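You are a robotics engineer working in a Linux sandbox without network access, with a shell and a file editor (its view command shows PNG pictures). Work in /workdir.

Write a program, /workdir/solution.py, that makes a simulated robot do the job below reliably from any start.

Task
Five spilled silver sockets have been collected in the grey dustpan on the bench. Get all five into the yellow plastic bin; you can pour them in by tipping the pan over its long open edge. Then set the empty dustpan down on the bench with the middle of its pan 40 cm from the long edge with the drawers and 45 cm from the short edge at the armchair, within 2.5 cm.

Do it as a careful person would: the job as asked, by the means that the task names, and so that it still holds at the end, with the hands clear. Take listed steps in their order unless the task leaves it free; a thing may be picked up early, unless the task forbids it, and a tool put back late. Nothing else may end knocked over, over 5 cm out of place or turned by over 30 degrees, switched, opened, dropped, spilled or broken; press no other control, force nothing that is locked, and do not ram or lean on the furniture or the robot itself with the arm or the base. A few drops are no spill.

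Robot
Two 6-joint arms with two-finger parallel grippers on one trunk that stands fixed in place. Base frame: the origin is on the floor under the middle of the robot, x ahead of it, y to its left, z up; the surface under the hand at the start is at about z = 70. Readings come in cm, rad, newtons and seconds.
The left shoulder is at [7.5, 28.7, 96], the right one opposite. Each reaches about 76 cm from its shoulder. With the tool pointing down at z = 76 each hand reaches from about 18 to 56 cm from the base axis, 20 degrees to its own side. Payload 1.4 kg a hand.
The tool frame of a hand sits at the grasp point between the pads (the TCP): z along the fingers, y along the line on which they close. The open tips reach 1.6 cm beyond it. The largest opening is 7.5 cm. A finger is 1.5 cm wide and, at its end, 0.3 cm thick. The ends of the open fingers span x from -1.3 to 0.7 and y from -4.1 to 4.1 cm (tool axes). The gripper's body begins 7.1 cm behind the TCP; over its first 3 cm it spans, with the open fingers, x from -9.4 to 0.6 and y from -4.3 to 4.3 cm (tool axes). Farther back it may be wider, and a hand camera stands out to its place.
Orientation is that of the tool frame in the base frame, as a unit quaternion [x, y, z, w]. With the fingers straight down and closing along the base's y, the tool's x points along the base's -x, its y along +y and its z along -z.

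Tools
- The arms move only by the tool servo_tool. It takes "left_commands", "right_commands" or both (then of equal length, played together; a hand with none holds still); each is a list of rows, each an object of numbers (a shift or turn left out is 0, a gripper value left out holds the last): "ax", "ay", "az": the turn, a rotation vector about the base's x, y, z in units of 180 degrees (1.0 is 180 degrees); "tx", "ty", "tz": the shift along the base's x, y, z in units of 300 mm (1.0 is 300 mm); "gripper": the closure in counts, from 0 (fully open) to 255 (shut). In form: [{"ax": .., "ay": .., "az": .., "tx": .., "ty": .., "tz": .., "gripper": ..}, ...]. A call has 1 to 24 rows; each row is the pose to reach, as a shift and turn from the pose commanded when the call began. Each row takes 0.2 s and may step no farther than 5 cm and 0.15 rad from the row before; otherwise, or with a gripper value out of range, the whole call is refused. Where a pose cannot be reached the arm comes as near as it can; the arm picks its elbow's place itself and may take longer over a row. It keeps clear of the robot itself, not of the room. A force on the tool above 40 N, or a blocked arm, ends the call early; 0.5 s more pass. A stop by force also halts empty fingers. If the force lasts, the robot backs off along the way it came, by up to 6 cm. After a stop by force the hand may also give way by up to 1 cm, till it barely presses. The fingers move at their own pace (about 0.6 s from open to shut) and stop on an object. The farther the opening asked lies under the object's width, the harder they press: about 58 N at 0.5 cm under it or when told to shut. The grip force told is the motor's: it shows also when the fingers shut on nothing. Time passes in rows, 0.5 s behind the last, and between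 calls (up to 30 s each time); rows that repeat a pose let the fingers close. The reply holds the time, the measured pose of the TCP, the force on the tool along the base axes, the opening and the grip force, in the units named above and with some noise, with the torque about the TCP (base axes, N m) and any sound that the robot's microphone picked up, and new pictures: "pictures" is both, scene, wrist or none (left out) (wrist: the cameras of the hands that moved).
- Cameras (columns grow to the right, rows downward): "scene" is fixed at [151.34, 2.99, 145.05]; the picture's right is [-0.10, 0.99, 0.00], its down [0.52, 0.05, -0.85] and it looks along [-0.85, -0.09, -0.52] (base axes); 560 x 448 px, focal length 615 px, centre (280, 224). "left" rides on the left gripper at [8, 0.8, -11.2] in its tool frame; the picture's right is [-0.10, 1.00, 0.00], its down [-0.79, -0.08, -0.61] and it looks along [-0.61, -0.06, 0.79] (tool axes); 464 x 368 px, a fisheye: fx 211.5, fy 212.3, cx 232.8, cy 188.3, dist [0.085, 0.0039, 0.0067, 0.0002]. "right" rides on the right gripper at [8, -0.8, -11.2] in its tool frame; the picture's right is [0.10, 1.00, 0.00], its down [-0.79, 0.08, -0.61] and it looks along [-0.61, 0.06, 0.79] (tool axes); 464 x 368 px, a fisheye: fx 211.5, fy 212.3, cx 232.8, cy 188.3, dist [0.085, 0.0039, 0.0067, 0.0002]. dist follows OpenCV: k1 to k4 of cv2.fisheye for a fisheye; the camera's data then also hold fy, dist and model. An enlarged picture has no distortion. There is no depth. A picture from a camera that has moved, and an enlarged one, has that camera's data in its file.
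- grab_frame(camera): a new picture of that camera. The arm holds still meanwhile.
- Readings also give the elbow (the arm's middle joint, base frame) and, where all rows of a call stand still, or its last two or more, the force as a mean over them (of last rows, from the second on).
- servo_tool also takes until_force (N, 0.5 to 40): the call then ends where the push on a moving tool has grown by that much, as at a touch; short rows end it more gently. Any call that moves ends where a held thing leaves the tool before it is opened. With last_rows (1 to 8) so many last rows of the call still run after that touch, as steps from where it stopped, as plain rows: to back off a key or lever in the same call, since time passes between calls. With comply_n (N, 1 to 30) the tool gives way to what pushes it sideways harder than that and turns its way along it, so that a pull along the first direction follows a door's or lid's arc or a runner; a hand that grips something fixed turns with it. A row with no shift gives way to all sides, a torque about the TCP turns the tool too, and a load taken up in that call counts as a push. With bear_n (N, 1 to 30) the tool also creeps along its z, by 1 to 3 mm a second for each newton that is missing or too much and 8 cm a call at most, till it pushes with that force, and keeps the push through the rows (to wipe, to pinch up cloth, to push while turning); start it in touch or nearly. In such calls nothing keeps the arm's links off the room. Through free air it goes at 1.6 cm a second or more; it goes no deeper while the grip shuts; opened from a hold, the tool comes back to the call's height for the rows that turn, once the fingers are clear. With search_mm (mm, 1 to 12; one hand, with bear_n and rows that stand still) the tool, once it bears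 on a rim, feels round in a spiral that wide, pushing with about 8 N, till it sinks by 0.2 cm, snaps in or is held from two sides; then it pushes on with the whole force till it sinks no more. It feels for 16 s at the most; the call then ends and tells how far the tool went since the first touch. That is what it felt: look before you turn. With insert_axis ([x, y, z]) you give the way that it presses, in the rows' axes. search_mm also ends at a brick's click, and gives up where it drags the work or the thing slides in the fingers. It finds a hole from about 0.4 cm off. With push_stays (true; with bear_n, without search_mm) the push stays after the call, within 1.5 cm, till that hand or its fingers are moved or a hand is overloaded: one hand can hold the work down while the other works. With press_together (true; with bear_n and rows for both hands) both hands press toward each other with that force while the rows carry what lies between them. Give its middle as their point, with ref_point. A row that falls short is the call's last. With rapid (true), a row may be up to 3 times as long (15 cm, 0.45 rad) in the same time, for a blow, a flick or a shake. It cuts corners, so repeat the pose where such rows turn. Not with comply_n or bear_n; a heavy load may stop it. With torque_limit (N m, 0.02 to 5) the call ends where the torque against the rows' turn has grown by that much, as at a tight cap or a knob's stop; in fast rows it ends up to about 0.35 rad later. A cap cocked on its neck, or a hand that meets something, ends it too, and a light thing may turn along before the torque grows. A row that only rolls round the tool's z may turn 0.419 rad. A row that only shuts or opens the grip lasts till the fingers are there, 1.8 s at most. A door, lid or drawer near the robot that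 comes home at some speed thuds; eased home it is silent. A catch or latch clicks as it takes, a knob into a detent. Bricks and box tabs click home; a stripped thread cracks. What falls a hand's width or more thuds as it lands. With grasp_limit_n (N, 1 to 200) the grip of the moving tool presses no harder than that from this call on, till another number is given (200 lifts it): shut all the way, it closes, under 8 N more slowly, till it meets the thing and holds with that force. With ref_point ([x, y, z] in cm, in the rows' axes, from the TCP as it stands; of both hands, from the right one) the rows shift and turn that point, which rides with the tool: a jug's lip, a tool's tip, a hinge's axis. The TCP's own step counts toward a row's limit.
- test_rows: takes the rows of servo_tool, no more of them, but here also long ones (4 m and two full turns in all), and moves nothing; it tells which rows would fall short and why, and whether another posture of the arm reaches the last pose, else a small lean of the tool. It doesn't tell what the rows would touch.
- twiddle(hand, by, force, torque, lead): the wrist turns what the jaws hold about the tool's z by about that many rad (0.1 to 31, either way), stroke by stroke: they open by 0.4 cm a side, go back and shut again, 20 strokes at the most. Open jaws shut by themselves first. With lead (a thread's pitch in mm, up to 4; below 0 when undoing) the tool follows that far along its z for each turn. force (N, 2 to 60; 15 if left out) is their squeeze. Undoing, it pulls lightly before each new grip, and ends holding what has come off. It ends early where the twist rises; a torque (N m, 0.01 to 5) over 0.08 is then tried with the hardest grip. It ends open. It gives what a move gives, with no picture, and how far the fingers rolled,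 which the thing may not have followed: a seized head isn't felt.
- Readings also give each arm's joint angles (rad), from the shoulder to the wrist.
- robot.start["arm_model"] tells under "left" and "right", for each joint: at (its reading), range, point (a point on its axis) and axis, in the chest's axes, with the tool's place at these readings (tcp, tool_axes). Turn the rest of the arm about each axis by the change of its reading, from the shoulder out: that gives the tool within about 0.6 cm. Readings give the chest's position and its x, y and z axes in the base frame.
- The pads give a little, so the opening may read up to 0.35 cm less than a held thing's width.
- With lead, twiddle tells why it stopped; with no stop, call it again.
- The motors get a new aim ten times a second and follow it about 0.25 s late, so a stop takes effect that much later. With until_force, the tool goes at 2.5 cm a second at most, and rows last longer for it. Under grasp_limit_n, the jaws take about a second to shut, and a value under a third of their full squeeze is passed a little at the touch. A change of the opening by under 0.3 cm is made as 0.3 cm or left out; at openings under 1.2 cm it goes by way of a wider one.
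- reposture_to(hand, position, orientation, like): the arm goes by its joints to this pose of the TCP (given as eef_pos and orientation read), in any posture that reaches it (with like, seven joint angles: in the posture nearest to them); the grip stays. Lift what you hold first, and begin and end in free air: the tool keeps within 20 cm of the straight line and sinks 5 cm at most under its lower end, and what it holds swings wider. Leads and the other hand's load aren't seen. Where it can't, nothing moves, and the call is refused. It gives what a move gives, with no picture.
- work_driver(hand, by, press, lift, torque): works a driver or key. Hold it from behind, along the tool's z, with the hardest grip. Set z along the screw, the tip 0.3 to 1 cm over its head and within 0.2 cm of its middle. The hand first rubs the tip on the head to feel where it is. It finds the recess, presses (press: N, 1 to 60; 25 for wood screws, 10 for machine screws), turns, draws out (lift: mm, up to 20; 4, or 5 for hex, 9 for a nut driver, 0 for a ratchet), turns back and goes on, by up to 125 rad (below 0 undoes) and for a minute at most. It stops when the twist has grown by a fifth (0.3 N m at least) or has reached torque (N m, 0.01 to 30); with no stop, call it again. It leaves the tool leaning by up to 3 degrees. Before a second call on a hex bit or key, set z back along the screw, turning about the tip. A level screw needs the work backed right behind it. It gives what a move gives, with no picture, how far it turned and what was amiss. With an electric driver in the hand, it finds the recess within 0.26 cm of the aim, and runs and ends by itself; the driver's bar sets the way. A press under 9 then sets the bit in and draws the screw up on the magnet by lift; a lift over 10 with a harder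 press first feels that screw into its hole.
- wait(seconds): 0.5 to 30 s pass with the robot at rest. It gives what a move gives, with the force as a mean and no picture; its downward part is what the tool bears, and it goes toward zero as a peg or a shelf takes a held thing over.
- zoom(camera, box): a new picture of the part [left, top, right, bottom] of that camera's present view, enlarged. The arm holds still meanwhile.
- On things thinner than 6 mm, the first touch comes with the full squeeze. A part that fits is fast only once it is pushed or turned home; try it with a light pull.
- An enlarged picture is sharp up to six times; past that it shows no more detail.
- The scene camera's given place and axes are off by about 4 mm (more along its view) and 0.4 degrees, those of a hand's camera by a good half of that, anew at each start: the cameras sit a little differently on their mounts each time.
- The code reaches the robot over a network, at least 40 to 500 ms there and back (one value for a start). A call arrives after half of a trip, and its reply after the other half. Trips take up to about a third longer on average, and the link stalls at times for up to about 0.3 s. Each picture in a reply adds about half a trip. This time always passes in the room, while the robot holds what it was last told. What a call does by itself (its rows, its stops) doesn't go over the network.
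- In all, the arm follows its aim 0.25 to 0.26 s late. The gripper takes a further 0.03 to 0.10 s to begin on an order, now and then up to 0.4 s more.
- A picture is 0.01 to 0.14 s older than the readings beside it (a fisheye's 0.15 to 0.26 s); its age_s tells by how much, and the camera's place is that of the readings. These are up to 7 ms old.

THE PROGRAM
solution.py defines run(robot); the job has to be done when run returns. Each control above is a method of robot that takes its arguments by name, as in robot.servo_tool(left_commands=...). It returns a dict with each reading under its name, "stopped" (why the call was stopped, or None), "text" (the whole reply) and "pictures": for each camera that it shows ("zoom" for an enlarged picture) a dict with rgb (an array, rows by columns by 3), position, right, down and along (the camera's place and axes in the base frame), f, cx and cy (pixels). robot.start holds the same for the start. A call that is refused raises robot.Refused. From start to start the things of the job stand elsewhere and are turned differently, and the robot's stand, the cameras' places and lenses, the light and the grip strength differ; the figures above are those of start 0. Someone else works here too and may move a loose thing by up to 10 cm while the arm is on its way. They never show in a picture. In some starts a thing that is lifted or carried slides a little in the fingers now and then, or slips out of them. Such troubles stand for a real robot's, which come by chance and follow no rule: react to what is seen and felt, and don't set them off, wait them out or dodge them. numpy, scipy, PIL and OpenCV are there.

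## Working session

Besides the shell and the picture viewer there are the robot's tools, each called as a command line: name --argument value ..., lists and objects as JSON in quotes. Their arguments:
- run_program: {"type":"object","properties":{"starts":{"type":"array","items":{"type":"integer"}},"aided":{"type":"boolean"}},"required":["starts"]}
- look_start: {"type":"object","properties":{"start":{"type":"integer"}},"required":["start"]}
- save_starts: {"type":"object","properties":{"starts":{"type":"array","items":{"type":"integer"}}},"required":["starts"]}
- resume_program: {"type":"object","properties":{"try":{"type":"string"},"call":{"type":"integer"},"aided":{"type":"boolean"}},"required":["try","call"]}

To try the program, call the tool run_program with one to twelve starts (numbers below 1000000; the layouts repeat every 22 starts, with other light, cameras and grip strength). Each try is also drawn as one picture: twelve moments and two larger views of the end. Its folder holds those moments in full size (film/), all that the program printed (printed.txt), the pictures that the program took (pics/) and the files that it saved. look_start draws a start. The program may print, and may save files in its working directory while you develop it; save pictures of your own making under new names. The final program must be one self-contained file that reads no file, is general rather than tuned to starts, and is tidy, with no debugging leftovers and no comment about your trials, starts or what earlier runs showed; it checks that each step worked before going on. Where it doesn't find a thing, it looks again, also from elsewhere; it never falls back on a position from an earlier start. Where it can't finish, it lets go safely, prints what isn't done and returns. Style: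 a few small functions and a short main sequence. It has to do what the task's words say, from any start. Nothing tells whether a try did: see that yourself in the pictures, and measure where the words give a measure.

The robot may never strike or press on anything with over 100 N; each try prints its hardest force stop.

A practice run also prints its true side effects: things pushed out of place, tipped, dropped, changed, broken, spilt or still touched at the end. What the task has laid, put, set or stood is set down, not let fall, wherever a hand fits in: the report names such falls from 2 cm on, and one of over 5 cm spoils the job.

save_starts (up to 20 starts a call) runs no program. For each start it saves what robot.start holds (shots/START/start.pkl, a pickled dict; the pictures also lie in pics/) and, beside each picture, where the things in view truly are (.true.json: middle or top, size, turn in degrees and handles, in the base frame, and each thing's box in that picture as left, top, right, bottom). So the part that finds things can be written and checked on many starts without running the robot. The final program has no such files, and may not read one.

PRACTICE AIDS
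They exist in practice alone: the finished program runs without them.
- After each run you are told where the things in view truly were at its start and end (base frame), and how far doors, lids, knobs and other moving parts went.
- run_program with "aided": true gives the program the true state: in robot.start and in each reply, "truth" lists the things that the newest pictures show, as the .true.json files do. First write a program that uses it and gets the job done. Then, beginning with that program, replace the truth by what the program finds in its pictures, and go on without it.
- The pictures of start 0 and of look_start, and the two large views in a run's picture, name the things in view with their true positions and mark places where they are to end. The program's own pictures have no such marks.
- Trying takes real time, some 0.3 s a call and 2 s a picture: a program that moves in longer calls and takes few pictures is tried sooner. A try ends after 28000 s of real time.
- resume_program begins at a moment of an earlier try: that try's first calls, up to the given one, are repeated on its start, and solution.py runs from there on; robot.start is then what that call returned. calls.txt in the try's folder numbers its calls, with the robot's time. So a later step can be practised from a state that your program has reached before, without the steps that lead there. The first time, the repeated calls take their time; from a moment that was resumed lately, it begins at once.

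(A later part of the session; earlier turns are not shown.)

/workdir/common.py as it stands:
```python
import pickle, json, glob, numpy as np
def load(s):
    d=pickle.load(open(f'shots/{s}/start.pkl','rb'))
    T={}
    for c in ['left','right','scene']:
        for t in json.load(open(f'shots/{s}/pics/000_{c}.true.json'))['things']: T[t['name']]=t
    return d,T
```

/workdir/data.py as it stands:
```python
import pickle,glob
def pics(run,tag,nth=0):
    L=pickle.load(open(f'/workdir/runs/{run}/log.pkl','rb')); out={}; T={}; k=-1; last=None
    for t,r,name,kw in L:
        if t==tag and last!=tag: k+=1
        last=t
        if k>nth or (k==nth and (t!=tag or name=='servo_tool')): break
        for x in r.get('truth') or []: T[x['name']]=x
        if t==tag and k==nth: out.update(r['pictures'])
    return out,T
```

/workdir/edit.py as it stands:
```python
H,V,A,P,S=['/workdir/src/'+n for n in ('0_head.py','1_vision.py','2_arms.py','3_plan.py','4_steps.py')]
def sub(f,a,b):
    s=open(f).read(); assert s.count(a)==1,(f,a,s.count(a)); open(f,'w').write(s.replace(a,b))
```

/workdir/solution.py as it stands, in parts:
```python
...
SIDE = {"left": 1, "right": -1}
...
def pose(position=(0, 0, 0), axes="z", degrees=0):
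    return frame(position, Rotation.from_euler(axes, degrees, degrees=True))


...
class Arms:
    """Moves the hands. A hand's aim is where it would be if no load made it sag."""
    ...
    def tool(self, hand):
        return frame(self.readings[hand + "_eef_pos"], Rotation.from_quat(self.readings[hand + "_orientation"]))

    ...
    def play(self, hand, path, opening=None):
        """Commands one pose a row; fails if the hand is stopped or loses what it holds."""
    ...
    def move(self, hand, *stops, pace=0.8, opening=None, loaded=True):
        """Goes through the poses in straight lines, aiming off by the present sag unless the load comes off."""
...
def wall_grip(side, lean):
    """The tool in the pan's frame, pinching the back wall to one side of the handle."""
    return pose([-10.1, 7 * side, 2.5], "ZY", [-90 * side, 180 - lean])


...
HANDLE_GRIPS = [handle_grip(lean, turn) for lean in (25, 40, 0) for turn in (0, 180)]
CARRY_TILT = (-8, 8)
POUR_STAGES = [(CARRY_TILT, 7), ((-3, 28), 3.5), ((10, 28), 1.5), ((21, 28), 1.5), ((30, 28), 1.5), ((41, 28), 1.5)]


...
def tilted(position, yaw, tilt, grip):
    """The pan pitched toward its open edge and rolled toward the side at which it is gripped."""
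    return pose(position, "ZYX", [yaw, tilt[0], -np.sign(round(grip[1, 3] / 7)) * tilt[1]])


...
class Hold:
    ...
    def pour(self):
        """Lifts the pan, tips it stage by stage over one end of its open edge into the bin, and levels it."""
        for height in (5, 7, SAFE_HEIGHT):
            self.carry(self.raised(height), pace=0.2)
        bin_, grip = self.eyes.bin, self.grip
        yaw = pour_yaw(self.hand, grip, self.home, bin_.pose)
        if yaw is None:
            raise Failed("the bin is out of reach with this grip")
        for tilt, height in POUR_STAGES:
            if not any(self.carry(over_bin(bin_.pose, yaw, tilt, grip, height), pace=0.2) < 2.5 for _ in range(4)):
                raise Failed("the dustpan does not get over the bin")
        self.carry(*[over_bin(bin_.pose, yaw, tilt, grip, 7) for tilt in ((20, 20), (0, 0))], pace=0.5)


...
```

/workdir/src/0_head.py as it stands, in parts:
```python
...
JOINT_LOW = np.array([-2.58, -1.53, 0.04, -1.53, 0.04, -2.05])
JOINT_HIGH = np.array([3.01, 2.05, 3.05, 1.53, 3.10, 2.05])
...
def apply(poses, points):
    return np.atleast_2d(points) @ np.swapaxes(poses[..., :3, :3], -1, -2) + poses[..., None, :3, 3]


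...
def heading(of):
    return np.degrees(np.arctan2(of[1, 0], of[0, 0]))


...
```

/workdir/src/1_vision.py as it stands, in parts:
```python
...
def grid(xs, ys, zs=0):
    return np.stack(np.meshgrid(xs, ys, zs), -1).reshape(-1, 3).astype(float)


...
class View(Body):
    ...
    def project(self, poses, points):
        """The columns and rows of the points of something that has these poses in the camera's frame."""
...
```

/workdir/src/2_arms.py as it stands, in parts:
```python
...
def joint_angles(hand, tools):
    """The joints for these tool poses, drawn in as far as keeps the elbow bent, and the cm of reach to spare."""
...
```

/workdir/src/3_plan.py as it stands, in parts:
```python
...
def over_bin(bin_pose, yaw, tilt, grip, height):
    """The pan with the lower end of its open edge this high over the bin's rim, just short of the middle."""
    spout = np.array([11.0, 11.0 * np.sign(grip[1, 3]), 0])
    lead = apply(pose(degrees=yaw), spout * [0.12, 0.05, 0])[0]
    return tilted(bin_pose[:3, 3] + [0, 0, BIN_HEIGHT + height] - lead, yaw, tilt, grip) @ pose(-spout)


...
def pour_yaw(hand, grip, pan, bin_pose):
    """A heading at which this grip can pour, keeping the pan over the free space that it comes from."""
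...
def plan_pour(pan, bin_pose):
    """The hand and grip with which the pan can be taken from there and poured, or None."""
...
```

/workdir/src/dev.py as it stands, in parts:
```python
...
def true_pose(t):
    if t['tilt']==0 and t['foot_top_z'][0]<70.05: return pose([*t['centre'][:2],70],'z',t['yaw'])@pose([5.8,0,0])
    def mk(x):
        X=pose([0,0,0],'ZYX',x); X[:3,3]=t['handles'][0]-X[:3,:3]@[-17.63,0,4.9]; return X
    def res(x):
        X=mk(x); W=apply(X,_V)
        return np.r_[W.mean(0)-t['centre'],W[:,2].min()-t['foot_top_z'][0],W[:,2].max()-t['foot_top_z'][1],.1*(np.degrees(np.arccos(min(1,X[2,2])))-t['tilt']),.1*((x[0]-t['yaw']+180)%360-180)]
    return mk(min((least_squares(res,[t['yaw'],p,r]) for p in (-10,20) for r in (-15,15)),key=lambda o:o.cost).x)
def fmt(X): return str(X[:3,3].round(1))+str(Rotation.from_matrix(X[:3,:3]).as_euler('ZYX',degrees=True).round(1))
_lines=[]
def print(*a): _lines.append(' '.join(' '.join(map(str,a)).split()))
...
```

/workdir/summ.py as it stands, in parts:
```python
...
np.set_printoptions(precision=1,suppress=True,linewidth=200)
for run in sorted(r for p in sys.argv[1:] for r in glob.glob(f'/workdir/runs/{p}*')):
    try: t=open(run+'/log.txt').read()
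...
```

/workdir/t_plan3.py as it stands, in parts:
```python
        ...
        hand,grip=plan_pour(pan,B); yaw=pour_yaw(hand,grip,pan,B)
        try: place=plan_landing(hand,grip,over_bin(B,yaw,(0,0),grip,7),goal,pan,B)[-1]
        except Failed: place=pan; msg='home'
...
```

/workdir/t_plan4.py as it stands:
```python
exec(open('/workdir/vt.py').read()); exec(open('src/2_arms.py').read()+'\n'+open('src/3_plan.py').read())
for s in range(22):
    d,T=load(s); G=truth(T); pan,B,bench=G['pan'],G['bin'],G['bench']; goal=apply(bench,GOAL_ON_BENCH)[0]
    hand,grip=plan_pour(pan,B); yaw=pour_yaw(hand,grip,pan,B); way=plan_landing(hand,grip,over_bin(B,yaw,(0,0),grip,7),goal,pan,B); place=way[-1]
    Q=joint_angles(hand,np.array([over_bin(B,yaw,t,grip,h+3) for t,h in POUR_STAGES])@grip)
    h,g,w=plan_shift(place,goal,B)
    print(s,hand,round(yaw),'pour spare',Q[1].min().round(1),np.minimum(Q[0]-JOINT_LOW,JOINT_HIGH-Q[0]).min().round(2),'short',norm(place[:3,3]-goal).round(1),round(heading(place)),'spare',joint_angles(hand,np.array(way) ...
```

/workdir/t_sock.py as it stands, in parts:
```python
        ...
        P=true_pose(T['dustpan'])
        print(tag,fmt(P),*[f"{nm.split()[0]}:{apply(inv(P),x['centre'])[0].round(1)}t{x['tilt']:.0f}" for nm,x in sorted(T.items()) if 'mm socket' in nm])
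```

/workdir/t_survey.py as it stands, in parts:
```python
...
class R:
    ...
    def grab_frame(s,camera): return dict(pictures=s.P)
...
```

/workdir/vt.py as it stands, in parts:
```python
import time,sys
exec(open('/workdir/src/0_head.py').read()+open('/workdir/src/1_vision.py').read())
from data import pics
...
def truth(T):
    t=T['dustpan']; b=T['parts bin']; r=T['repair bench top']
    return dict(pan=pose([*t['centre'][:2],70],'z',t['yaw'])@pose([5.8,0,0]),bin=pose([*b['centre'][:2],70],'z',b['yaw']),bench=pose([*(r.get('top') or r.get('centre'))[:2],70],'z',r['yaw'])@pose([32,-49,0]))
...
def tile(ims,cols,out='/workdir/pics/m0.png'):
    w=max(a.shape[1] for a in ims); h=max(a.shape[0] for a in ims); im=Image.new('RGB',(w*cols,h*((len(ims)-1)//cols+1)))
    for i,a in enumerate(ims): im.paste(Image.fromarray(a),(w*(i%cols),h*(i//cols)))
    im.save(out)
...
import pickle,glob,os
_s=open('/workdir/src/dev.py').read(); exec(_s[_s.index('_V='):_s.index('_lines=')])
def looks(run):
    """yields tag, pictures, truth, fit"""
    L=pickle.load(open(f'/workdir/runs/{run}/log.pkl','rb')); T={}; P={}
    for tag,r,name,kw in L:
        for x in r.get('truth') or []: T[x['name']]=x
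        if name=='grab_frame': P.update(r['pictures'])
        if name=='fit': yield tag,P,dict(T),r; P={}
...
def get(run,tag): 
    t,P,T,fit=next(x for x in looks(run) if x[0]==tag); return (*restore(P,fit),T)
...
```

```bash
cd /workdir && cat > t_steep.py <<'E'
exec(open('/workdir/vt.py').read()); exec(open('src/2_arms.py').read()+'\n'+open('src/3_plan.py').read())
R={}
for s in range(22):
    d,T=load(s); G=truth(T); pan,B,bench=G['pan'],G['bin'],G['bench']
    hand,grip=plan_pour(pan,B); yaw=pour_yaw(hand,grip,pan,B)
    if s in (0,19): print(s,hand,yaw,grip[:3,3],B[:2,3],heading(B))
    for p in (41,52,63,74,85):
        for r in (10,20,28,40,50):
            Q,sp=joint_angles(hand,over_bin(B,yaw,(p,r),grip,3.5)@grip)
            R.setdefault((p,r),[]).append(np.r_[sp,np.minimum(Q-JOINT_LOW,JOINT_HIGH-Q)])
for k,v in R.items(): v=np.array(v); print(k,'min',np.delete(v,19,0).min(0),'med spare',np.median(v[:,0]).round(1),'L19',v[19])
E
python3 t_steep.py
```

```text
0 right -25.305332491533264 [-10.1  -7.    2.5] [ 61.7 -24.2] 4.0
19 left -73.19061071220685 [-10.1  -7.    2.5] [ 42.  -10.6] 62.0
(41, 10) min [-6.85  2.55  1.22  0.7  -0.18  0.47  1.18] med spare -1.0 L19 [-2.37  2.1   1.23  0.7  -0.28  0.48  1.06]
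(41, 20) min [-2.96  2.5   1.2   0.7   0.03  0.35  1.33] med spare 4.3 L19 [ 0.85  2.05  1.27  0.81 -0.09  0.35  1.15]
(41, 28) min [1.2  2.47 1.26 0.85 0.38 0.26 1.55] med spare 8.9 L19 [4.19 2.01 1.42 1.12 0.24 0.25 1.3 ]
(41, 40) min [9.69 2.43 1.54 0.99 1.05 0.19 1.5 ] med spare 15.6 L19 [12.49  1.96  1.68  1.36  1.14  0.13  1.9 ]
(41, 50) min [14.95  2.4   1.57  0.78  0.64  0.24  1.33] med spare 19.8 L19 [19.56  1.92  1.72  0.96  0.69  0.15  1.33]
(52, 10) min [-13.56   2.5    1.23   0.7   -0.46   0.37   1.05] med spare -7.3 L19 [-9.02  2.07  1.22  0.7  -0.56  0.43  0.94]
(52, 20) min [-9.98  2.46  1.2   0.7  -0.27  0.27  1.21] med spare -1.6 L19 [-6.11  2.02  1.21  0.7  -0.43  0.3   1.02]
(52, 28) min [-5.77  2.43  1.18  0.7   0.03  0.19  1.47] med spare 3.9 L19 [-3.    1.98  1.2   0.7  -0.25  0.2   1.18]
(52, 40) min [4.68 2.39 1.36 1.17 1.12 0.14 1.31] med spare 11.2 L19 [6.46 1.94 1.48 1.29 0.83 0.08 1.94]
(52, 50) min [10.61  2.37  1.46  0.97  0.74  0.22  1.14] med spare 15.7 L19 [15.14  1.9   1.62  1.19  0.8   0.13  1.14]
(63, 10) min [-19.38   2.46   1.18   0.7   -0.74   0.26   0.9 ] med spare -13.5 L19 [-14.68   2.04   1.17   0.7   -0.82   0.4    0.8 ]
(63, 20) min [-16.39   2.42   1.18   0.7   -0.58   0.19   1.03] med spare -7.9 L19 [-12.16   1.99   1.17   0.7   -0.73   0.27   0.87]
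(63, 28) min [-12.71   2.4    1.15   0.7   -0.3    0.13   1.31] med spare -1.4 L19 [-9.57  1.96  1.17  0.7  -0.59  0.17  1.  ]
(63, 40) min [0.01 2.37 1.11 0.7  0.98 0.09 1.1 ] med spare 7.1 L19 [0.21 1.92 1.18 0.73 0.38 0.04 1.94]
(63, 50) min [6.21 2.34 1.31 1.17 0.82 0.19 0.95] med spare 11.4 L19 [10.66  1.89  1.48  1.43  0.91  0.11  0.95]
(74, 10) min [-24.01   2.43   1.1    0.7   -1.     0.15   0.72] med spare -19.0 L19 [-19.2    2.01   1.1    0.7   -1.05   0.39   0.66]
(74, 20) min [-21.58   2.39   1.11   0.7   -0.91   0.1    0.81] med spare -14.2 L19 [-16.99   1.97   1.09   0.7   -1.     0.26   0.7 ]
(74, 28) min [-18.97   2.37   1.1    0.7   -0.71   0.06   1.02] med spare -7.7 L19 [-14.9    1.94   1.1    0.7   -0.92   0.15   0.78]
(74, 40) min [-3.8   2.34  1.04  0.7   1.06  0.04  0.87] med spare 3.4 L19 [-6.58  1.9   1.16  0.7   0.05  0.01  1.8 ]
(74, 50) min [1.96 2.32 1.11 0.94 0.89 0.18 0.76] med spare 7.4 L19 [6.35 1.88 1.31 1.31 1.02 0.1  0.76]
(85, 10) min [-27.48   2.4    1.     0.7   -1.24   0.09   0.55] med spare -22.6 L19 [-22.68   1.99   1.     0.7   -1.26   0.4    0.53]
(85, 20) min [-25.32   2.37   1.     0.7   -1.21   0.     0.58] med spare -20.1 L19 [-20.64   1.95   1.     0.7   -1.24   0.26   0.54]
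(85, 28) min [-23.38   2.35   1.01   0.7   -1.15  -0.01   0.64] med spare -15.7 L19 [-18.78   1.93   1.     0.7   -1.22   0.15   0.57]
(85, 40) min [-5.97  2.32  0.98  0.7   1.12  0.01  0.61] med spare 0.3 L19 [-15.03   1.89   1.07   0.7   -0.74  -0.02   1.11]
(85, 50) min [-1.99  2.3   0.96  0.7   0.95  0.16  0.57] med spare 3.6 L19 [2.34 1.86 1.11 0.98 1.14 0.09 0.57]
```

```bash
cd /workdir && cat > t_steep.py <<'E'
exec(open('/workdir/vt.py').read()); exec(open('src/2_arms.py').read()+'\n'+open('src/3_plan.py').read())
R={}; DY=(-50,-40,-30,-20,-10,0,10,20)
for s in range(22):
    d,T=load(s); G=truth(T); pan,B,bench=G['pan'],G['bin'],G['bench']
    hand,grip=plan_pour(pan,B); yaw=pour_yaw(hand,grip,pan,B)
    for p in (41,55,65,75):
        for r in (28,40,50,60):
            for dy in DY:
                Q,sp=joint_angles(hand,over_bin(B,yaw+dy,(p,r),grip,4.5)@grip)
                R.setdefault((p,r),{}).setdefault(dy,[]).append([sp,np.minimum(Q-JOINT_LOW,JOINT_HIGH-Q).min()])
print(DY)
for k,v in R.items(): print(k,*['%6.1f/%5.2f'%tuple(np.min(x,0)) for x in v.values()])
E
python3 t_steep.py
cat > t_jam.py <<'E'
import sys,pickle,glob,numpy as np
exec(open('/workdir/src/0_head.py').read())
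d=open('/workdir/src/dev.py').read(); exec(d[:d.index('_lines=[]')])
for run in sorted(r for p in sys.argv[1:] for r in glob.glob(f'/workdir/runs/{p}*')):
    try: L=pickle.load(open(run+'/log.pkl','rb'))
    except FileNotFoundError: continue
    T={}; out=[]
    for tag,r,n,k in L:
        T.update({x['name']:x for x in r.get('truth') or []})
        if n=='fit' and T and T['dustpan']['tilt']>24:
            P=true_pose(T['dustpan']); e=Rotation.from_matrix(P[:3,:3]).as_euler('ZYX',degrees=True)
            S=np.array([apply(inv(P),x['centre'])[0] for nm,x in T.items() if 'mm socket' in nm]); S=S[(S[:,0]<11.5)&(abs(S[:,1])<12.5)&(abs(S[:,2]-1.5)<2)]
            if e[1]>5: out.append(f"{e[1]:.0f}:{len(S)}"+(f"@{S[:,0].max():.1f}" if len(S) else ''))
    print(run.split('/')[-1],*out)
E
python3 t_jam.py 013 014 015 016 017
```

```text
(-50, -40, -30, -20, -10, 0, 10, 20)
(41, 28)    7.0/ 1.13    8.0/ 0.92    8.5/ 0.70    8.2/ 0.50    5.8/ 0.33    0.7/ 0.20   -5.7/-0.57   -9.3/-0.88
(41, 40)   11.1/ 0.98   12.5/ 0.96   13.4/ 0.81   13.5/ 0.56   12.4/ 0.33    9.3/ 0.13   -1.5/-0.61   -7.4/-1.05
(41, 50)   13.6/ 0.71   15.5/ 0.69   16.7/ 0.68   17.0/ 0.65   16.4/ 0.39   14.7/ 0.15    2.0/-1.23   -5.2/-1.35
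(41, 60)   15.1/ 0.43   17.7/ 0.41   19.2/ 0.38   19.8/ 0.34   19.3/ 0.26   17.4/ 0.05   13.5/-0.76    1.3/-2.26
(55, 28)    6.6/ 0.93    6.3/ 0.72    5.3/ 0.52    3.2/ 0.34   -0.7/ 0.20   -8.2/-0.36  -13.7/-0.85  -16.2/-1.05
(55, 40)   10.6/ 0.98   10.8/ 0.89   10.4/ 0.66    9.1/ 0.44    7.0/ 0.24    2.9/ 0.07   -9.9/-0.89  -13.7/-1.16
(55, 50)   13.3/ 0.78   13.9/ 0.77   13.9/ 0.77   13.0/ 0.57   11.3/ 0.34    9.1/ 0.13   -3.8/-1.39  -10.9/-1.39
(55, 60)   15.2/ 0.56   16.4/ 0.56   16.8/ 0.55   16.3/ 0.53   14.6/ 0.48   12.4/ 0.26    9.2/-0.23   -2.1/-2.56
(65, 28)    6.2/ 0.80    4.7/ 0.60    2.8/ 0.41    0.2/ 0.24   -5.0/ 0.12  -14.4/-0.67  -18.5/-1.02  -20.6/-1.15
(65, 40)   10.2/ 0.91    9.3/ 0.79    7.8/ 0.57    5.9/ 0.37    3.4/ 0.18   -1.4/ 0.04  -15.1/-1.04  -17.9/-1.23
(65, 50)   12.9/ 0.80   12.6/ 0.80   11.4/ 0.74    9.7/ 0.52    7.6/ 0.31    5.1/ 0.11   -7.9/-1.40  -15.0/-1.40
(65, 60)   14.9/ 0.64   15.2/ 0.64   14.6/ 0.63   13.1/ 0.63   11.1/ 0.46    8.6/ 0.26    5.6/ 0.08   -5.1/-2.70
(75, 28)    5.3/ 0.69    3.2/ 0.50    0.7/ 0.32   -2.3/ 0.15   -9.0/-0.03  -19.9/-0.97  -22.5/-1.17  -24.4/-1.24
(75, 40)    9.3/ 0.74    7.5/ 0.70    5.3/ 0.50    2.9/ 0.31    0.2/ 0.13   -7.7/-0.01  -19.4/-1.18  -21.7/-1.29
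(75, 50)   12.2/ 0.74   10.7/ 0.74    8.8/ 0.67    6.5/ 0.47    4.0/ 0.28    1.3/ 0.10  -11.8/-1.39  -18.9/-1.39
(75, 60)   14.4/ 0.69   13.6/ 0.69   12.0/ 0.70    9.9/ 0.65    7.4/ 0.44    4.7/ 0.25    1.9/ 0.08   -9.2/-1.95
013_start45 9:5@0.6 21:5@0.6 29:0 41:0
013_start46 9:5@0.4 20:1@-7.0 28:0 40:0
013_start52 11:5@0.2 21:0 29:0 41:0
013_start53 9:5@0.5 20:5@0.6 28:0 40:0
013_start56 10:5@0.6 23:5@0.7 34:0 42:0
013_start57 9:5@-0.8 20:5@-0.9 29:0 41:0
013_start58 11:5@-0.1 21:4@-1.7 29:0 40:0
013_start61 11:5@0.9 21:4@-1.3 21:4@-1.3 29:0 29:0 41:0
013_start64 11:5@0.2 21:5@0.3 32:0 44:0
013_start65 10:5@0.5 19:5@0.4 19:5@0.4 27:0 27:0 39:0
014_start61 11:5@0.7 21:0 27:0 40:0
014_start66 10:5@1.1 20:5@1.1 29:0 41:0
014_start75 10:5@0.5 20:2@2.4 28:0 40:0
014_start77 10:5@0.6 21:3@0.5 29:0 40:0
014_start79 9:5@-0.5 20:5@-0.5 29:0 40:0
014_start85 10:5@0.6 19:5@0.5 28:0 40:0
015_start66 10:5@1.0 20:4@5.6 30:4@6.1 40:0
015_start67 10:5@0.7 20:4@1.1 29:0 39:0
015_start68 10:5@0.7 22:5@0.7 32:0 41:0
015_start69 10:5@0.5 22:2@6.7 29:0 42:0
015_start70 10:5@-0.5 20:5@-0.5 31:0 42:0
015_start72 10:5@1.6 17:5@1.6 31:0 42:0
015_start78 10:5@0.7 23:0 34:0 40:0
015_start82 10:5@0.1 22:1@5.1 32:0 41:0
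016_start71 7:5@0.3 17:5@0.4 28:0 40:0
016_start72 11:5@2.0 21:3@-1.7 33:0 40:0
016_start73 10:5@0.4 21:5@0.3 30:0 42:0
016_start74 11:5@-0.5 22:1@-9.1 28:0 40:0
016_start76 10:5@-0.0 19:5@-0.0 28:0 40:0
016_start78 10:5@1.8 23:0 35:0 42:0
016_start80 11:5@0.3 22:0 28:0 41:0
016_start81 10:5@0.7 14:5@0.6 26:0 38:0
016_start86 9:5@-0.2 17:5@-0.2 28:0 40:0
016_start87 11:5@0.3 17:5@0.2 27:0 40:0
017_start63 10:5@2.6 19:5@5.3 29:3@5.6 39:3@5.6
017_start83 11:5@1.7 21:5@1.7 29:0 40:0
017_start84 11:5@2.9 22:5@2.8 28:0 41:0
017_start88 11:5@3.3 20:4@4.2 29:0 41:0
017_start91 10:5@2.8 21:5@5.5 29:0 40:0
017_start95 10:5@2.7 21:5@5.6 34:5@5.8 42:5@5.6
```

```bash
cd /workdir && cat > t_rect.py <<'E'
exec(open('/workdir/vt.py').read())
ims=[]
for a in sys.argv[1:]:
    run,tag=a.split(':')
    if tag=='last': tag=list(looks(run))[-1][0]
    V,th,T=get(run,tag); xs, ys = np.arange(-14, 13, 0.125), np.arange(-17, 17, 0.125)
    for c,v in V.items():
        u,w=v.project(inv(v.pose)@th[0].pose,grid(xs,ys,1))
        im=cv2.remap(np.ascontiguousarray(v.picture['rgb']),u.reshape(len(ys),-1).astype('f'),w.reshape(len(ys),-1).astype('f'),cv2.INTER_CUBIC)
        ims.append(im)
tile(ims,6)
E
grep -B1 spots runs/017_start63/log.txt | cut -c1-60; python3 t_rect.py 017_start95:L23 017_start95:L31 017_start63:last 017_start95:watch 016_start71:last 016_start73:last 014_start85:last 016_start80:last
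```

```text
L23 ok pan [71. 5.8 70. ][-88.1 0. 0. ] bin [ 42.8 -10.2] 63
L99 spots 0.05
```

View /workdir/pics/m0.png

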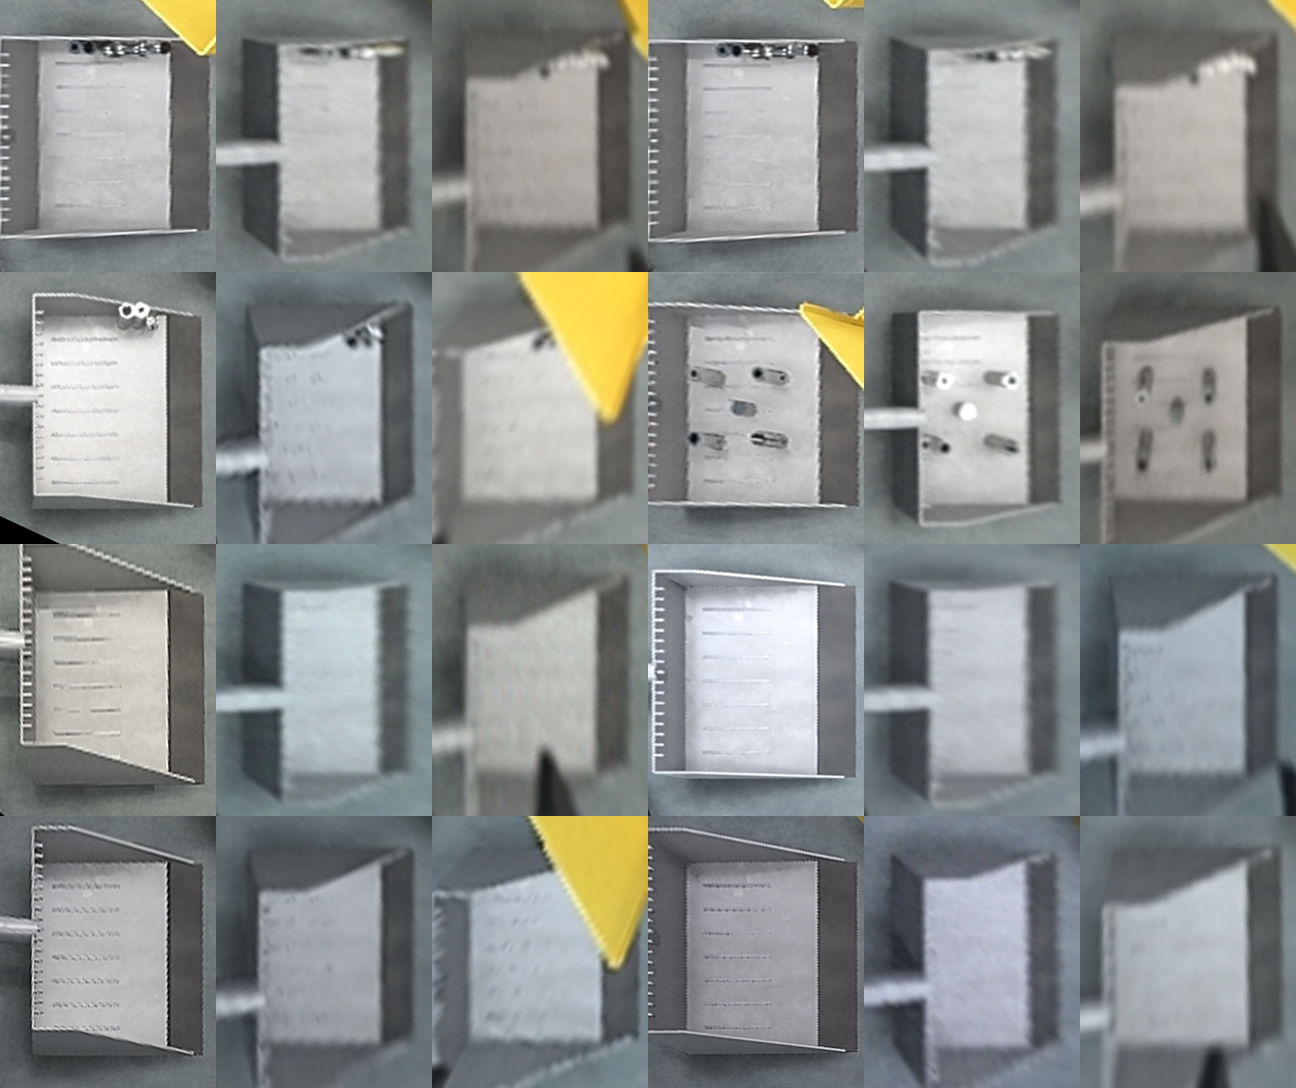

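```bash
cd /workdir && cp -r src src_bak3 && cat > e1.py <<'E'
from edit import *
sub(P,'''CARRY_TILT = (-8, 8)
POUR_STAGES = [(CARRY_TILT, 7), ((-3, 28), 3.5), ((10, 28), 1.5), ((21, 28), 1.5), ((30, 28), 1.5), ((41, 28), 1.5)]
''','''CARRY_TILT = (0, -8, 8)
POUR_STAGES = [(CARRY_TILT, 7), ((0, -3, 28), 3.5), ((0, 10, 28), 1.5), ((0, 21, 28), 1.5), ((0, 30, 28), 1.5),
               ((8, 43, 30), 1.5), ((20, 57, 35), 2), ((30, 70, 40), 2.5)]
LEVELLING_TILTS = [(15, 45, 32), (0, 20, 20), (0, 0, 0)]
''')
sub(P,'''    """The pan pitched toward its open edge and rolled toward the side at which it is gripped."""
    return pose(position, "ZYX", [yaw, tilt[0], -np.sign(round(grip[1, 3] / 7)) * tilt[1]])
''','''    """A tilt turns the pan toward its gripped side, pitches it toward its open edge and rolls it toward that side."""
    side = np.sign(round(grip[1, 3] / 7))
    return pose(position, "ZYX", [yaw + side * tilt[0], tilt[1], -side * tilt[2]])
''')
sub(S,"for tilt in ((20, 20), (0, 0))]","for tilt in LEVELLING_TILTS]")
E
python3 e1.py; sed -i 's/(0,0),grip/(0,0,0),grip/' t_plan3.py t_plan4.py; python3 t_plan4.py | cut -c1-60; grep -n "^ *\(6[6-9]\|7[0-3]\)" runs/017_start95/calls.txt runs/017_start63/calls.txt | cut -c1-100
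cat > src/res.txt <<'E'
def main(robot):
    arms=Arms(robot); hand=min(SIDE,key=arms.opening); grip=wall_grip(-1,40)
    def see():
        robot.grab_frame(camera='scene'); T=robot.T; Pn=true_pose(T['dustpan'])
        __import__('builtins').print(fmt(Pn),*[f"{nm.split()[0]}:{apply(inv(Pn),x['centre'])[0].round(1)}" for nm,x in sorted(T.items()) if 'mm socket' in nm]); return Pn
    Pn=see(); b=robot.T['parts bin']; B=pose([*b['centre'][:2],70],'z',b['yaw']); yaw=heading(Pn)
    for tilt,h in POUR_STAGES[5:]+[(t,7) for t in LEVELLING_TILTS]:
        arms.move(hand,over_bin(B,yaw,tilt,grip,h)@inv(Pn)@arms.tool(hand),pace=0.2); Pn=see()
E
cat src/[0-3]_*.py <(echo) src/res.txt src/dev.py > solution.py
```

```text
0 right -25 pour spare 10.3 0.38 short 0.0 -30 spare [1.9 0.
1 right -24 pour spare 9.8 0.38 short 0.0 -30 spare [1.9 0.9
2 right -24 pour spare 13.3 0.46 short 0.0 -30 spare [1.9 0.
3 right -29 pour spare 15.0 0.53 short 2.0 -30 spare [3.2 2.
4 right -26 pour spare 11.3 0.43 short 2.0 -45 spare [1.8 0.
5 right -22 pour spare 5.5 0.32 short 2.0 -45 spare [1.8 0.9
6 right -25 pour spare 12.6 0.43 short 0.0 -30 spare [1.9 0.
7 right -25 pour spare 10.2 0.53 short 6.0 -40 spare [1.8 0.
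8 right -30 pour spare 13.9 0.49 short 2.0 -45 spare [1.8 0.
9 right -28 pour spare 7.8 0.35 short 2.0 -45 spare [1.8 0.9
10 right -27 pour spare 11.1 0.42 short 2.0 -45 spare [1.8 0
11 right -27 pour spare 11.4 0.62 short 24.2 -40 spare [14.7
12 right -30 pour spare 15.3 0.48 short 0.0 -30 spare [1.9 0
13 right -28 pour spare 5.1 0.33 short 2.0 -40 spare [1.6 0.
14 right -33 pour spare 13.5 0.68 short 12.1 -50 spare [2.  
15 right -29 pour spare 13.5 0.48 short 2.0 -45 spare [1.8 0
16 right -25 pour spare 14.0 0.48 short 0.0 -30 spare [1.9 0
17 right -29 pour spare 10.5 0.56 short 8.1 -45 spare [2.3 1
18 right -31 pour spare 13.6 0.47 short 2.0 -45 spare [1.8 0
19 left -73 pour spare 9.2 0.27 short 0.0 -90 spare [2.7 4.7
20 right -21 pour spare 9.1 0.38 short 8.0 -65 spare [2.5 1.
21 right -25 pour spare 10.5 0.41 short 2.0 -45 spare [1.8 0
runs/017_start95/calls.txt:66:66 88.3 s servo_tool
runs/017_start95/calls.txt:67:67 88.5 s grab_frame
runs/017_start95/calls.txt:68:68 88.8 s grab_frame
runs/017_start95/calls.txt:69:69 91.3 s servo_tool
runs/017_start95/calls.txt:70:70 91.5 s grab_frame
runs/017_start95/calls.txt:71:71 91.7 s grab_frame
runs/017_start95/calls.txt:72:72 95.6 s servo_tool
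runs/017_start95/calls.txt:73:73 95.8 s grab_frame
runs/017_start63/calls.txt:66:66 79.8 s servo_tool
runs/017_start63/calls.txt:67:67 79.9 s grab_frame
runs/017_start63/calls.txt:68:68 80.2 s grab_frame
runs/017_start63/calls.txt:69:69 82.8 s servo_tool
runs/017_start63/calls.txt:70:70 82.9 s grab_frame
runs/017_start63/calls.txt:71:71 83.1 s grab_frame
runs/017_start63/calls.txt:72:72 86.8 s servo_tool
runs/017_start63/calls.txt:73:73 86.8 s grab_frame
```

resume_program --try "017_start95" --call 69 --aided true

```text
start 95: the program ran to its end; ended at 116 s after 13 calls; force stops 0; side effects: dustpan is still touched; picture: runs/018_start95/film.png
truly, at the start (base frame, cm): 19 mm socket middle [43.1, 10.6, 71.8], turned -45.0 degrees; parts bin middle [61.9, -15.4, 76.2], turned -85.0 degrees; 17 mm socket middle [48.8, 10.6, 71.8], turned -45.0 degrees; 13 mm socket middle [43.1, 16.3, 71.7], turned -45.0 degrees; 10 mm socket middle [43.1, 5.0, 71.8], turned -45.0 degrees; 8 mm socket middle [37.5, 10.6, 71.7], turned -45.0 degrees; dustpan middle [40.4, 13.3, 73.2], turned -45.0 degrees; repair bench top top [82.7, 14.9, 70.0], turned -45.0 degrees; lever paddle middle [22.0, 36.2, 70.7], turned -45.0 degrees; worn castor middle [57.6, 40.2, 122.9], turned -45.0 degrees; third castor wheel middle [28.7, 55.1, 124.5], turned to -0.0 degrees (shut 0.0, open 360.0); worn castor wheel middle [57.9, 39.9, 124.5], turned to -0.0 degrees (shut 0.0, open 360.0); steel parts dish middle [7.1, 35.4, 72.1], turned -45.0 degrees; tool drawer middle [21.4, 30.5, 59.1], slid to 0.0 (shut 0.0, open 33.0)
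truly, at the end (base frame, cm): 19 mm socket middle [51.8, -10.4, 91.9], turned -109.0 degrees; parts bin middle [61.9, -15.4, 76.2], turned -85.0 degrees; 17 mm socket middle [53.0, -11.0, 91.8], turned -109.0 degrees; 13 mm socket middle [49.5, -9.9, 92.2], turned -50.0 degrees; 10 mm socket middle [55.5, -12.2, 91.8], turned -106.0 degrees; 8 mm socket middle [47.9, -9.3, 92.2], turned -24.0 degrees; dustpan middle [48.6, 2.2, 93.5], turned -20.0 degrees; repair bench top top [82.7, 14.9, 70.0], turned -45.0 degrees; castor middle [28.4, 55.4, 122.9], turned -45.0 degrees; third castor wheel middle [28.7, 55.1, 124.5], turned to -0.0 degrees (shut 0.0, open 360.0); parts drawer middle [59.2, -7.2, 59.1], slid to 0.0 (shut 0.0, open 33.0); lever paddle middle [22.0, 36.2, 70.7], turned -45.0 degrees; worn castor middle [57.6, 40.2, 122.9], turned -45.0 degrees; worn castor wheel middle [57.9, 39.9, 124.5], turned to -0.0 degrees (shut 0.0, open 360.0); steel parts dish middle [7.1, 35.4, 72.1], turned -45.0 degrees
truly, parts that move: third castor wheel turns from 0 (shut) to 360 (open) degrees: -0 at the start, -0 to -0 on the way, -0 at the end; worn castor wheel turns from 0 (shut) to 360 (open) degrees: -0 at the start, -0 to -0 on the way, -0 at the end; tool drawer slides from 0 (shut) to 330 (open) mm: 0 at the start, 0 to 0 on the way, 0 at the end; parts drawer slides from 0 (shut) to 330 (open) mm: 0 at the start, 0 to 0 on the way, 0 at the end; spray bottle trigger turns from 0 (shut) to 20 (open) degrees: -0 at the start, -0 to -0 on the way, -0 at the end
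[60.7 -3.4 95.4][-23.3  41.7  27.2] 10:[  5.6 -11.1   1.4] 13:[ -0.7 -11.    1.7] 17:[  2.9 -10.8   1.4] 19:[  1.5 -10.7   1.6] 8:[ -2.6 -11.1   1.7]
[62.2 -4.4 93.9][-32.3  44.3  28.3] 10:[  5.7 -11.1   1.5] 13:[ -0.7 -10.9   1.8] 17:[  2.9 -10.7   1.6] 19:[  1.5 -10.6   1.5] 8:[ -2.4 -11.    1.8]
[66.4 -7.  97.4][-44.   55.5  33.8] 10:[  5.7 -11.1   1.5] 13:[ -0.7 -11.    1.8] 17:[  3.  -10.7   1.5] 19:[  1.5 -10.6   1.6] 8:[ -2.5 -11.    1.8]
[ 69.6 -11.9  97.4][-57.8  68.9  35.7] 10:[  5.8 -11.1   1.4] 13:[ -0.6 -11.    1.7] 17:[  3.  -10.7   1.5] 19:[  1.6 -10.6   1.5] 8:[ -2.4 -10.9   1.7]
[ 64.2  -5.  100.5][-36.9  47.8  33.6] 10:[  5.8 -11.    1.4] 13:[ -0.7 -10.9   1.7] 17:[  3.  -10.7   1.4] 19:[  1.6 -10.6   1.5] 8:[ -2.4 -11.    1.6]
[55.5 -0.8 98.2][-20.1  19.9  20.9] 10:[  5.8 -10.9   1.5] 13:[ -0.7 -10.9   1.7] 17:[  3.  -10.7   1.5] 19:[  1.6 -10.6   1.6] 8:[ -2.4 -11.    1.8]
[54.   0.2 90.3][-20.2   0.5  -0.3] 10:[  5.7 -11.1   1.5] 13:[ -0.8 -11.    1.9] 17:[  2.9 -10.9   1.5] 19:[  1.6 -10.7   1.6] 8:[ -2.5 -11.    1.9]
```

resume_program --try "017_start63" --call 69 --aided true

```text
start 63: the program ran to its end; ended at 106 s after 13 calls; force stops 0; side effects: dustpan is still touched; picture: runs/019_start63/film.png
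truly, at the start (base frame, cm): 19 mm socket middle [48.0, 17.0, 71.8], turned -90.0 degrees; parts bin middle [42.0, -10.6, 76.2], turned 62.0 degrees; 17 mm socket middle [52.0, 13.0, 71.8], turned -90.0 degrees; 13 mm socket middle [52.0, 21.0, 71.7], turned -90.0 degrees; 10 mm socket middle [44.0, 13.0, 71.8], turned -90.0 degrees; 8 mm socket middle [44.0, 21.0, 71.7], turned -90.0 degrees; dustpan middle [48.0, 20.8, 73.2], turned -90.0 degrees; repair bench top top [79.0, -8.0, 70.0], turned -90.0 degrees; lever paddle middle [51.2, 50.0, 70.7], turned -90.0 degrees
truly, at the end (base frame, cm): 19 mm socket middle [37.9, -10.0, 71.5], turned -46.0 degrees; parts bin middle [41.9, -10.7, 76.2], turned 62.0 degrees; 17 mm socket middle [46.1, -17.5, 71.4], turned -27.0 degrees; 13 mm socket middle [31.0, -10.3, 71.3], turned -8.0 degrees; 10 mm socket middle [43.8, -16.3, 71.2], turned 170.0 degrees; 8 mm socket middle [34.5, -8.5, 71.2], turned -61.0 degrees; dustpan middle [46.5, 11.7, 92.3], turned -67.0 degrees; repair bench top top [79.0, -8.0, 70.0], turned -90.0 degrees; parts drawer middle [46.7, -7.0, 59.1], slid to 0.0 (shut 0.0, open 33.0); lever paddle middle [51.2, 50.0, 70.7], turned -90.0 degrees; spray bottle trigger middle [59.4, -36.6, 92.5], turned to -0.0 degrees (shut 0.0, open 20.0)
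truly, parts that move: spray bottle trigger turns from 0 (shut) to 20 (open) degrees: -0 at the start, -0 to -0 on the way, -0 at the end; tool drawer slides from 0 (shut) to 330 (open) mm: 0 at the start, 0 to 0 on the way, 0 at the end; parts drawer slides from 0 (shut) to 330 (open) mm: 0 at the start, 0 to 0 on the way, 0 at the end
[50.4 -2.1 95.5][-71.4  38.5  27.6] 10:[ 20.6 -18.7  -6.7] 13:[  1.5 -11.1   1.8] 17:[ 25.4 -12.9  -5.2] 19:[  5.6 -10.6   1.6] 8:[  3.3 -11.1   1.8]
[50.5 -3.9 94.4][-81.1  45.   30.4] 10:[ 21.6 -15.9  -3.6] 13:[  1.5 -11.    1.7] 17:[25.3 -9.3 -3. ] 19:[  5.6 -10.6   1.5] 8:[  3.3 -11.    1.8]
[51.4 -8.1 96.8][-91.8  56.7  33.5] 10:[ 24.2 -14.8  -1.8] 13:[  1.5 -11.    1.6] 17:[26.5 -7.5 -2.3] 19:[  5.5 -10.6   1.5] 8:[  3.2 -11.1   1.7]
[ 49.5 -14.2  96.7][-109.2   69.    33.7] 10:[25.2 -7.  -1.8] 13:[ 24.4 -19.4   4.8] 17:[25.1 -4.6 -3. ] 19:[ 23.3 -15.   -1.1] 8:[ 23.5 -18.3   1. ]
[ 51.1  -5.4 102.1][-82.3  46.2  35.6] 10:[ 29.1 -15.4  -6.6] 13:[ 23.8 -28.2  -4.1] 17:[ 30.  -12.9  -6.8] 19:[ 24.1 -22.3  -7.6] 8:[ 22.9 -25.8  -7.1]
[49.   4.4 98.5][-66.6  19.8  20.7] 10:[ 25.2 -19.2 -14.1] 13:[ 15.2 -29.2 -14.1] 17:[ 27.  -17.4 -13.9] 19:[ 17.4 -22.8 -15.4] 8:[ 14.9 -25.6 -15.6]
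[48.7  6.4 89. ][-67.4   1.5  -0.8] 10:[ 19.5 -13.  -17.4] 13:[  9.1 -22.5 -17.7] 17:[ 21.5 -11.3 -17.2] 19:[ 11.5 -16.  -17.4] 8:[  8.8 -18.6 -17.8]
```

```bash
cd /workdir && cat > src/res.txt <<'E'
def main(robot):
    arms=Arms(robot); hand=min(SIDE,key=arms.opening); grip=wall_grip(-1,40)
    def see():
        robot.grab_frame(camera='scene'); T=robot.T; Pn=true_pose(T['dustpan'])
        __import__('builtins').print(fmt(Pn),*[f"{nm.split()[0]}:{apply(inv(Pn),x['centre'])[0].round(1)}" for nm,x in sorted(T.items()) if 'mm socket' in nm]); return Pn
    Pn=see(); b=robot.T['parts bin']; B=pose([*b['centre'][:2],70],'z',b['yaw']); yaw=heading(Pn)
    for tilt,h in POUR_STAGES[5:]:
        arms.move(hand,over_bin(B,yaw,tilt,grip,h+1)@inv(Pn)@arms.tool(hand),pace=0.2); Pn=see()
        for amp in (1.5,3):
            a=arms.aim[hand]; arms.play(hand,[pose(Pn[:3,2]*amp)@a,a]*3+[a]); Pn=see()
E
cat src/[0-3]_*.py <(echo) src/res.txt src/dev.py > solution.py
```

```text
(no output)
```

resume_program --try "017_start95" --call 69 --aided true

```text
start 95: the program ran to its end; ended at 114 s after 19 calls; force stops 0; side effects: dustpan tipped; dustpan is still touched; picture: runs/020_start95/film.png
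truly, at the start (base frame, cm): 19 mm socket middle [43.1, 10.6, 71.8], turned -45.0 degrees; parts bin middle [61.9, -15.4, 76.2], turned -85.0 degrees; 17 mm socket middle [48.8, 10.6, 71.8], turned -45.0 degrees; 13 mm socket middle [43.1, 16.3, 71.7], turned -45.0 degrees; 10 mm socket middle [43.1, 5.0, 71.8], turned -45.0 degrees; 8 mm socket middle [37.5, 10.6, 71.7], turned -45.0 degrees; dustpan middle [40.4, 13.3, 73.2], turned -45.0 degrees; repair bench top top [82.7, 14.9, 70.0], turned -45.0 degrees; lever paddle middle [22.0, 36.2, 70.7], turned -45.0 degrees; worn castor middle [57.6, 40.2, 122.9], turned -45.0 degrees; third castor wheel middle [28.7, 55.1, 124.5], turned to -0.0 degrees (shut 0.0, open 360.0); worn castor wheel middle [57.9, 39.9, 124.5], turned to -0.0 degrees (shut 0.0, open 360.0); steel parts dish middle [7.1, 35.4, 72.1], turned -45.0 degrees; tool drawer middle [21.4, 30.5, 59.1], slid to 0.0 (shut 0.0, open 33.0)
truly, at the end (base frame, cm): parts bin middle [61.9, -15.6, 76.2], turned -85.0 degrees; 17 mm socket middle [55.3, -15.2, 71.4], turned 73.0 degrees; 8 mm socket middle [54.3, -10.5, 71.8], turned -175.0 degrees; dustpan middle [68.2, -13.4, 105.6], turned -54.0 degrees; repair bench top top [82.7, 14.9, 70.0], turned -45.0 degrees; third castor wheel middle [28.7, 55.1, 124.5], turned to -0.0 degrees (shut 0.0, open 360.0); spray bottle trigger middle [89.1, -19.2, 92.5], turned to -0.0 degrees (shut 0.0, open 20.0); lever paddle middle [22.0, 36.2, 70.7], turned -45.0 degrees; worn castor middle [57.6, 40.2, 122.9], turned -45.0 degrees; spray bottle middle [91.2, -16.2, 83.5], turned 55.0 degrees; worn castor wheel middle [57.9, 39.9, 124.5], turned to -0.0 degrees (shut 0.0, open 360.0); steel parts dish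 middle [7.1, 35.4, 72.1], turned -45.0 degrees
truly, parts that move: third castor wheel turns from 0 (shut) to 360 (open) degrees: -0 at the start, -0 to -0 on the way, -0 at the end; worn castor wheel turns from 0 (shut) to 360 (open) degrees: -0 at the start, -0 to -0 on the way, -0 at the end; tool drawer slides from 0 (shut) to 330 (open) mm: 0 at the start, 0 to 0 on the way, 0 at the end; spray bottle trigger turns from 0 (shut) to 20 (open) degrees: -0 at the start, -0 to -0 on the way, -0 at the end; parts drawer slides from 0 (shut) to 330 (open) mm: 0 at the start, 0 to 0 on the way, 0 at the end
[60.7 -3.4 95.4][-23.3  41.7  27.2] 10:[  5.6 -11.1   1.4] 13:[ -0.7 -11.    1.7] 17:[  2.9 -10.8   1.4] 19:[  1.5 -10.7   1.6] 8:[ -2.6 -11.1   1.7]
[62.2 -4.3 94.9][-32.3  44.4  28.1] 10:[  5.8 -11.    1.5] 13:[ -0.7 -10.9   1.8] 17:[  3.  -10.7   1.5] 19:[  1.5 -10.6   1.5] 8:[ -2.4 -11.    1.8]
[62.1 -4.5 95.1][-32.3  44.4  28.1] 10:[  5.8 -10.9   1.6] 13:[ -0.6 -10.9   1.7] 17:[  3.  -10.6   1.5] 19:[  1.7 -10.6   1.5] 8:[ -2.4 -11.    1.7]
[62.2 -4.4 95.6][-31.4  43.7  28.9] 10:[  5.7 -11.    1.4] 13:[ -0.7 -10.9   1.7] 17:[  3.  -10.8   1.4] 19:[  1.5 -10.6   1.5] 8:[ -2.5 -11.    1.7]
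[66.3 -6.9 97.6][-45.1  56.2  32.9] 10:[  5.8 -11.    1.6] 13:[ -0.7 -11.    1.9] 17:[  2.9 -10.7   1.6] 19:[  1.6 -10.6   1.6] 8:[ -2.4 -11.    1.8]
[66.8 -7.7 98.1][-45.3  55.8  33.8] 10:[  5.7 -11.    1.5] 13:[ -0.7 -11.    1.8] 17:[  3.  -10.7   1.5] 19:[  1.6 -10.6   1.6] 8:[ -2.5 -11.    1.8]
[66.8 -7.6 98.1][-45.6  55.8  33.2] 10:[  5.7 -11.    1.5] 13:[ -0.7 -10.9   1.8] 17:[  2.9 -10.7   1.4] 19:[  1.6 -10.5   1.5] 8:[ -2.5 -11.    1.7]
[ 69.4 -11.4  98.3][-57.   68.8  36.3] 10:[  5.7 -11.    1.5] 13:[ -0.6 -11.    1.8] 17:[  3.  -10.7   1.4] 19:[  1.6 -10.6   1.6] 8:[ -2.5 -11.    1.8]
[ 69.7 -12.1  98.3][-58.1  69.   36.3] 10:[  5.8 -10.9   1.6] 13:[ -0.6 -10.9   1.9] 17:[  3.  -10.7   1.5] 19:[  1.6 -10.6   1.6] 8:[ -2.4 -11.    1.8]
[ 69.8 -12.1  99.3][-54.1  68.5  40.3] 10:[ 27.  -12.7   2.1] 13:[28.2 -5.1 -2.3] 17:[ 23.8 -20.6  -3.2] 19:[ 26.9 -10.9  -0.8] 8:[ 21.8 -21.6  -7.5]
```

```bash
cd /workdir && cat > src/res.txt <<'E'
def main(robot):
    arms=Arms(robot); hand=min(SIDE,key=arms.opening); grip=wall_grip(-1,40)
    def see():
        robot.grab_frame(camera='scene'); T=robot.T; Pn=true_pose(T['dustpan'])
        __import__('builtins').print(fmt(Pn),*[f"{nm.split()[0]}:{apply(inv(Pn),x['centre'])[0].round(1)}" for nm,x in sorted(T.items()) if 'mm socket' in nm]); return Pn
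    Pn=see(); b=robot.T['parts bin']; B=pose([*b['centre'][:2],70],'z',b['yaw']); yaw=heading(Pn)
    for stage,pace in [([(20,7),(0,8),(-20,10)],.5),([(-28,10)],.3),([(-10,7),(10,1.5)],.3),([(20,1.5),(30,1.5),(41,1.5)],.3)]:
        arms.move(hand,*[over_bin(B,yaw,(0,p,28),grip,h)@inv(Pn)@arms.tool(hand) for p,h in stage],pace=pace); Pn=see()
E
cat src/[0-3]_*.py <(echo) src/res.txt src/dev.py > solution.py
```

```text
(no output)
```

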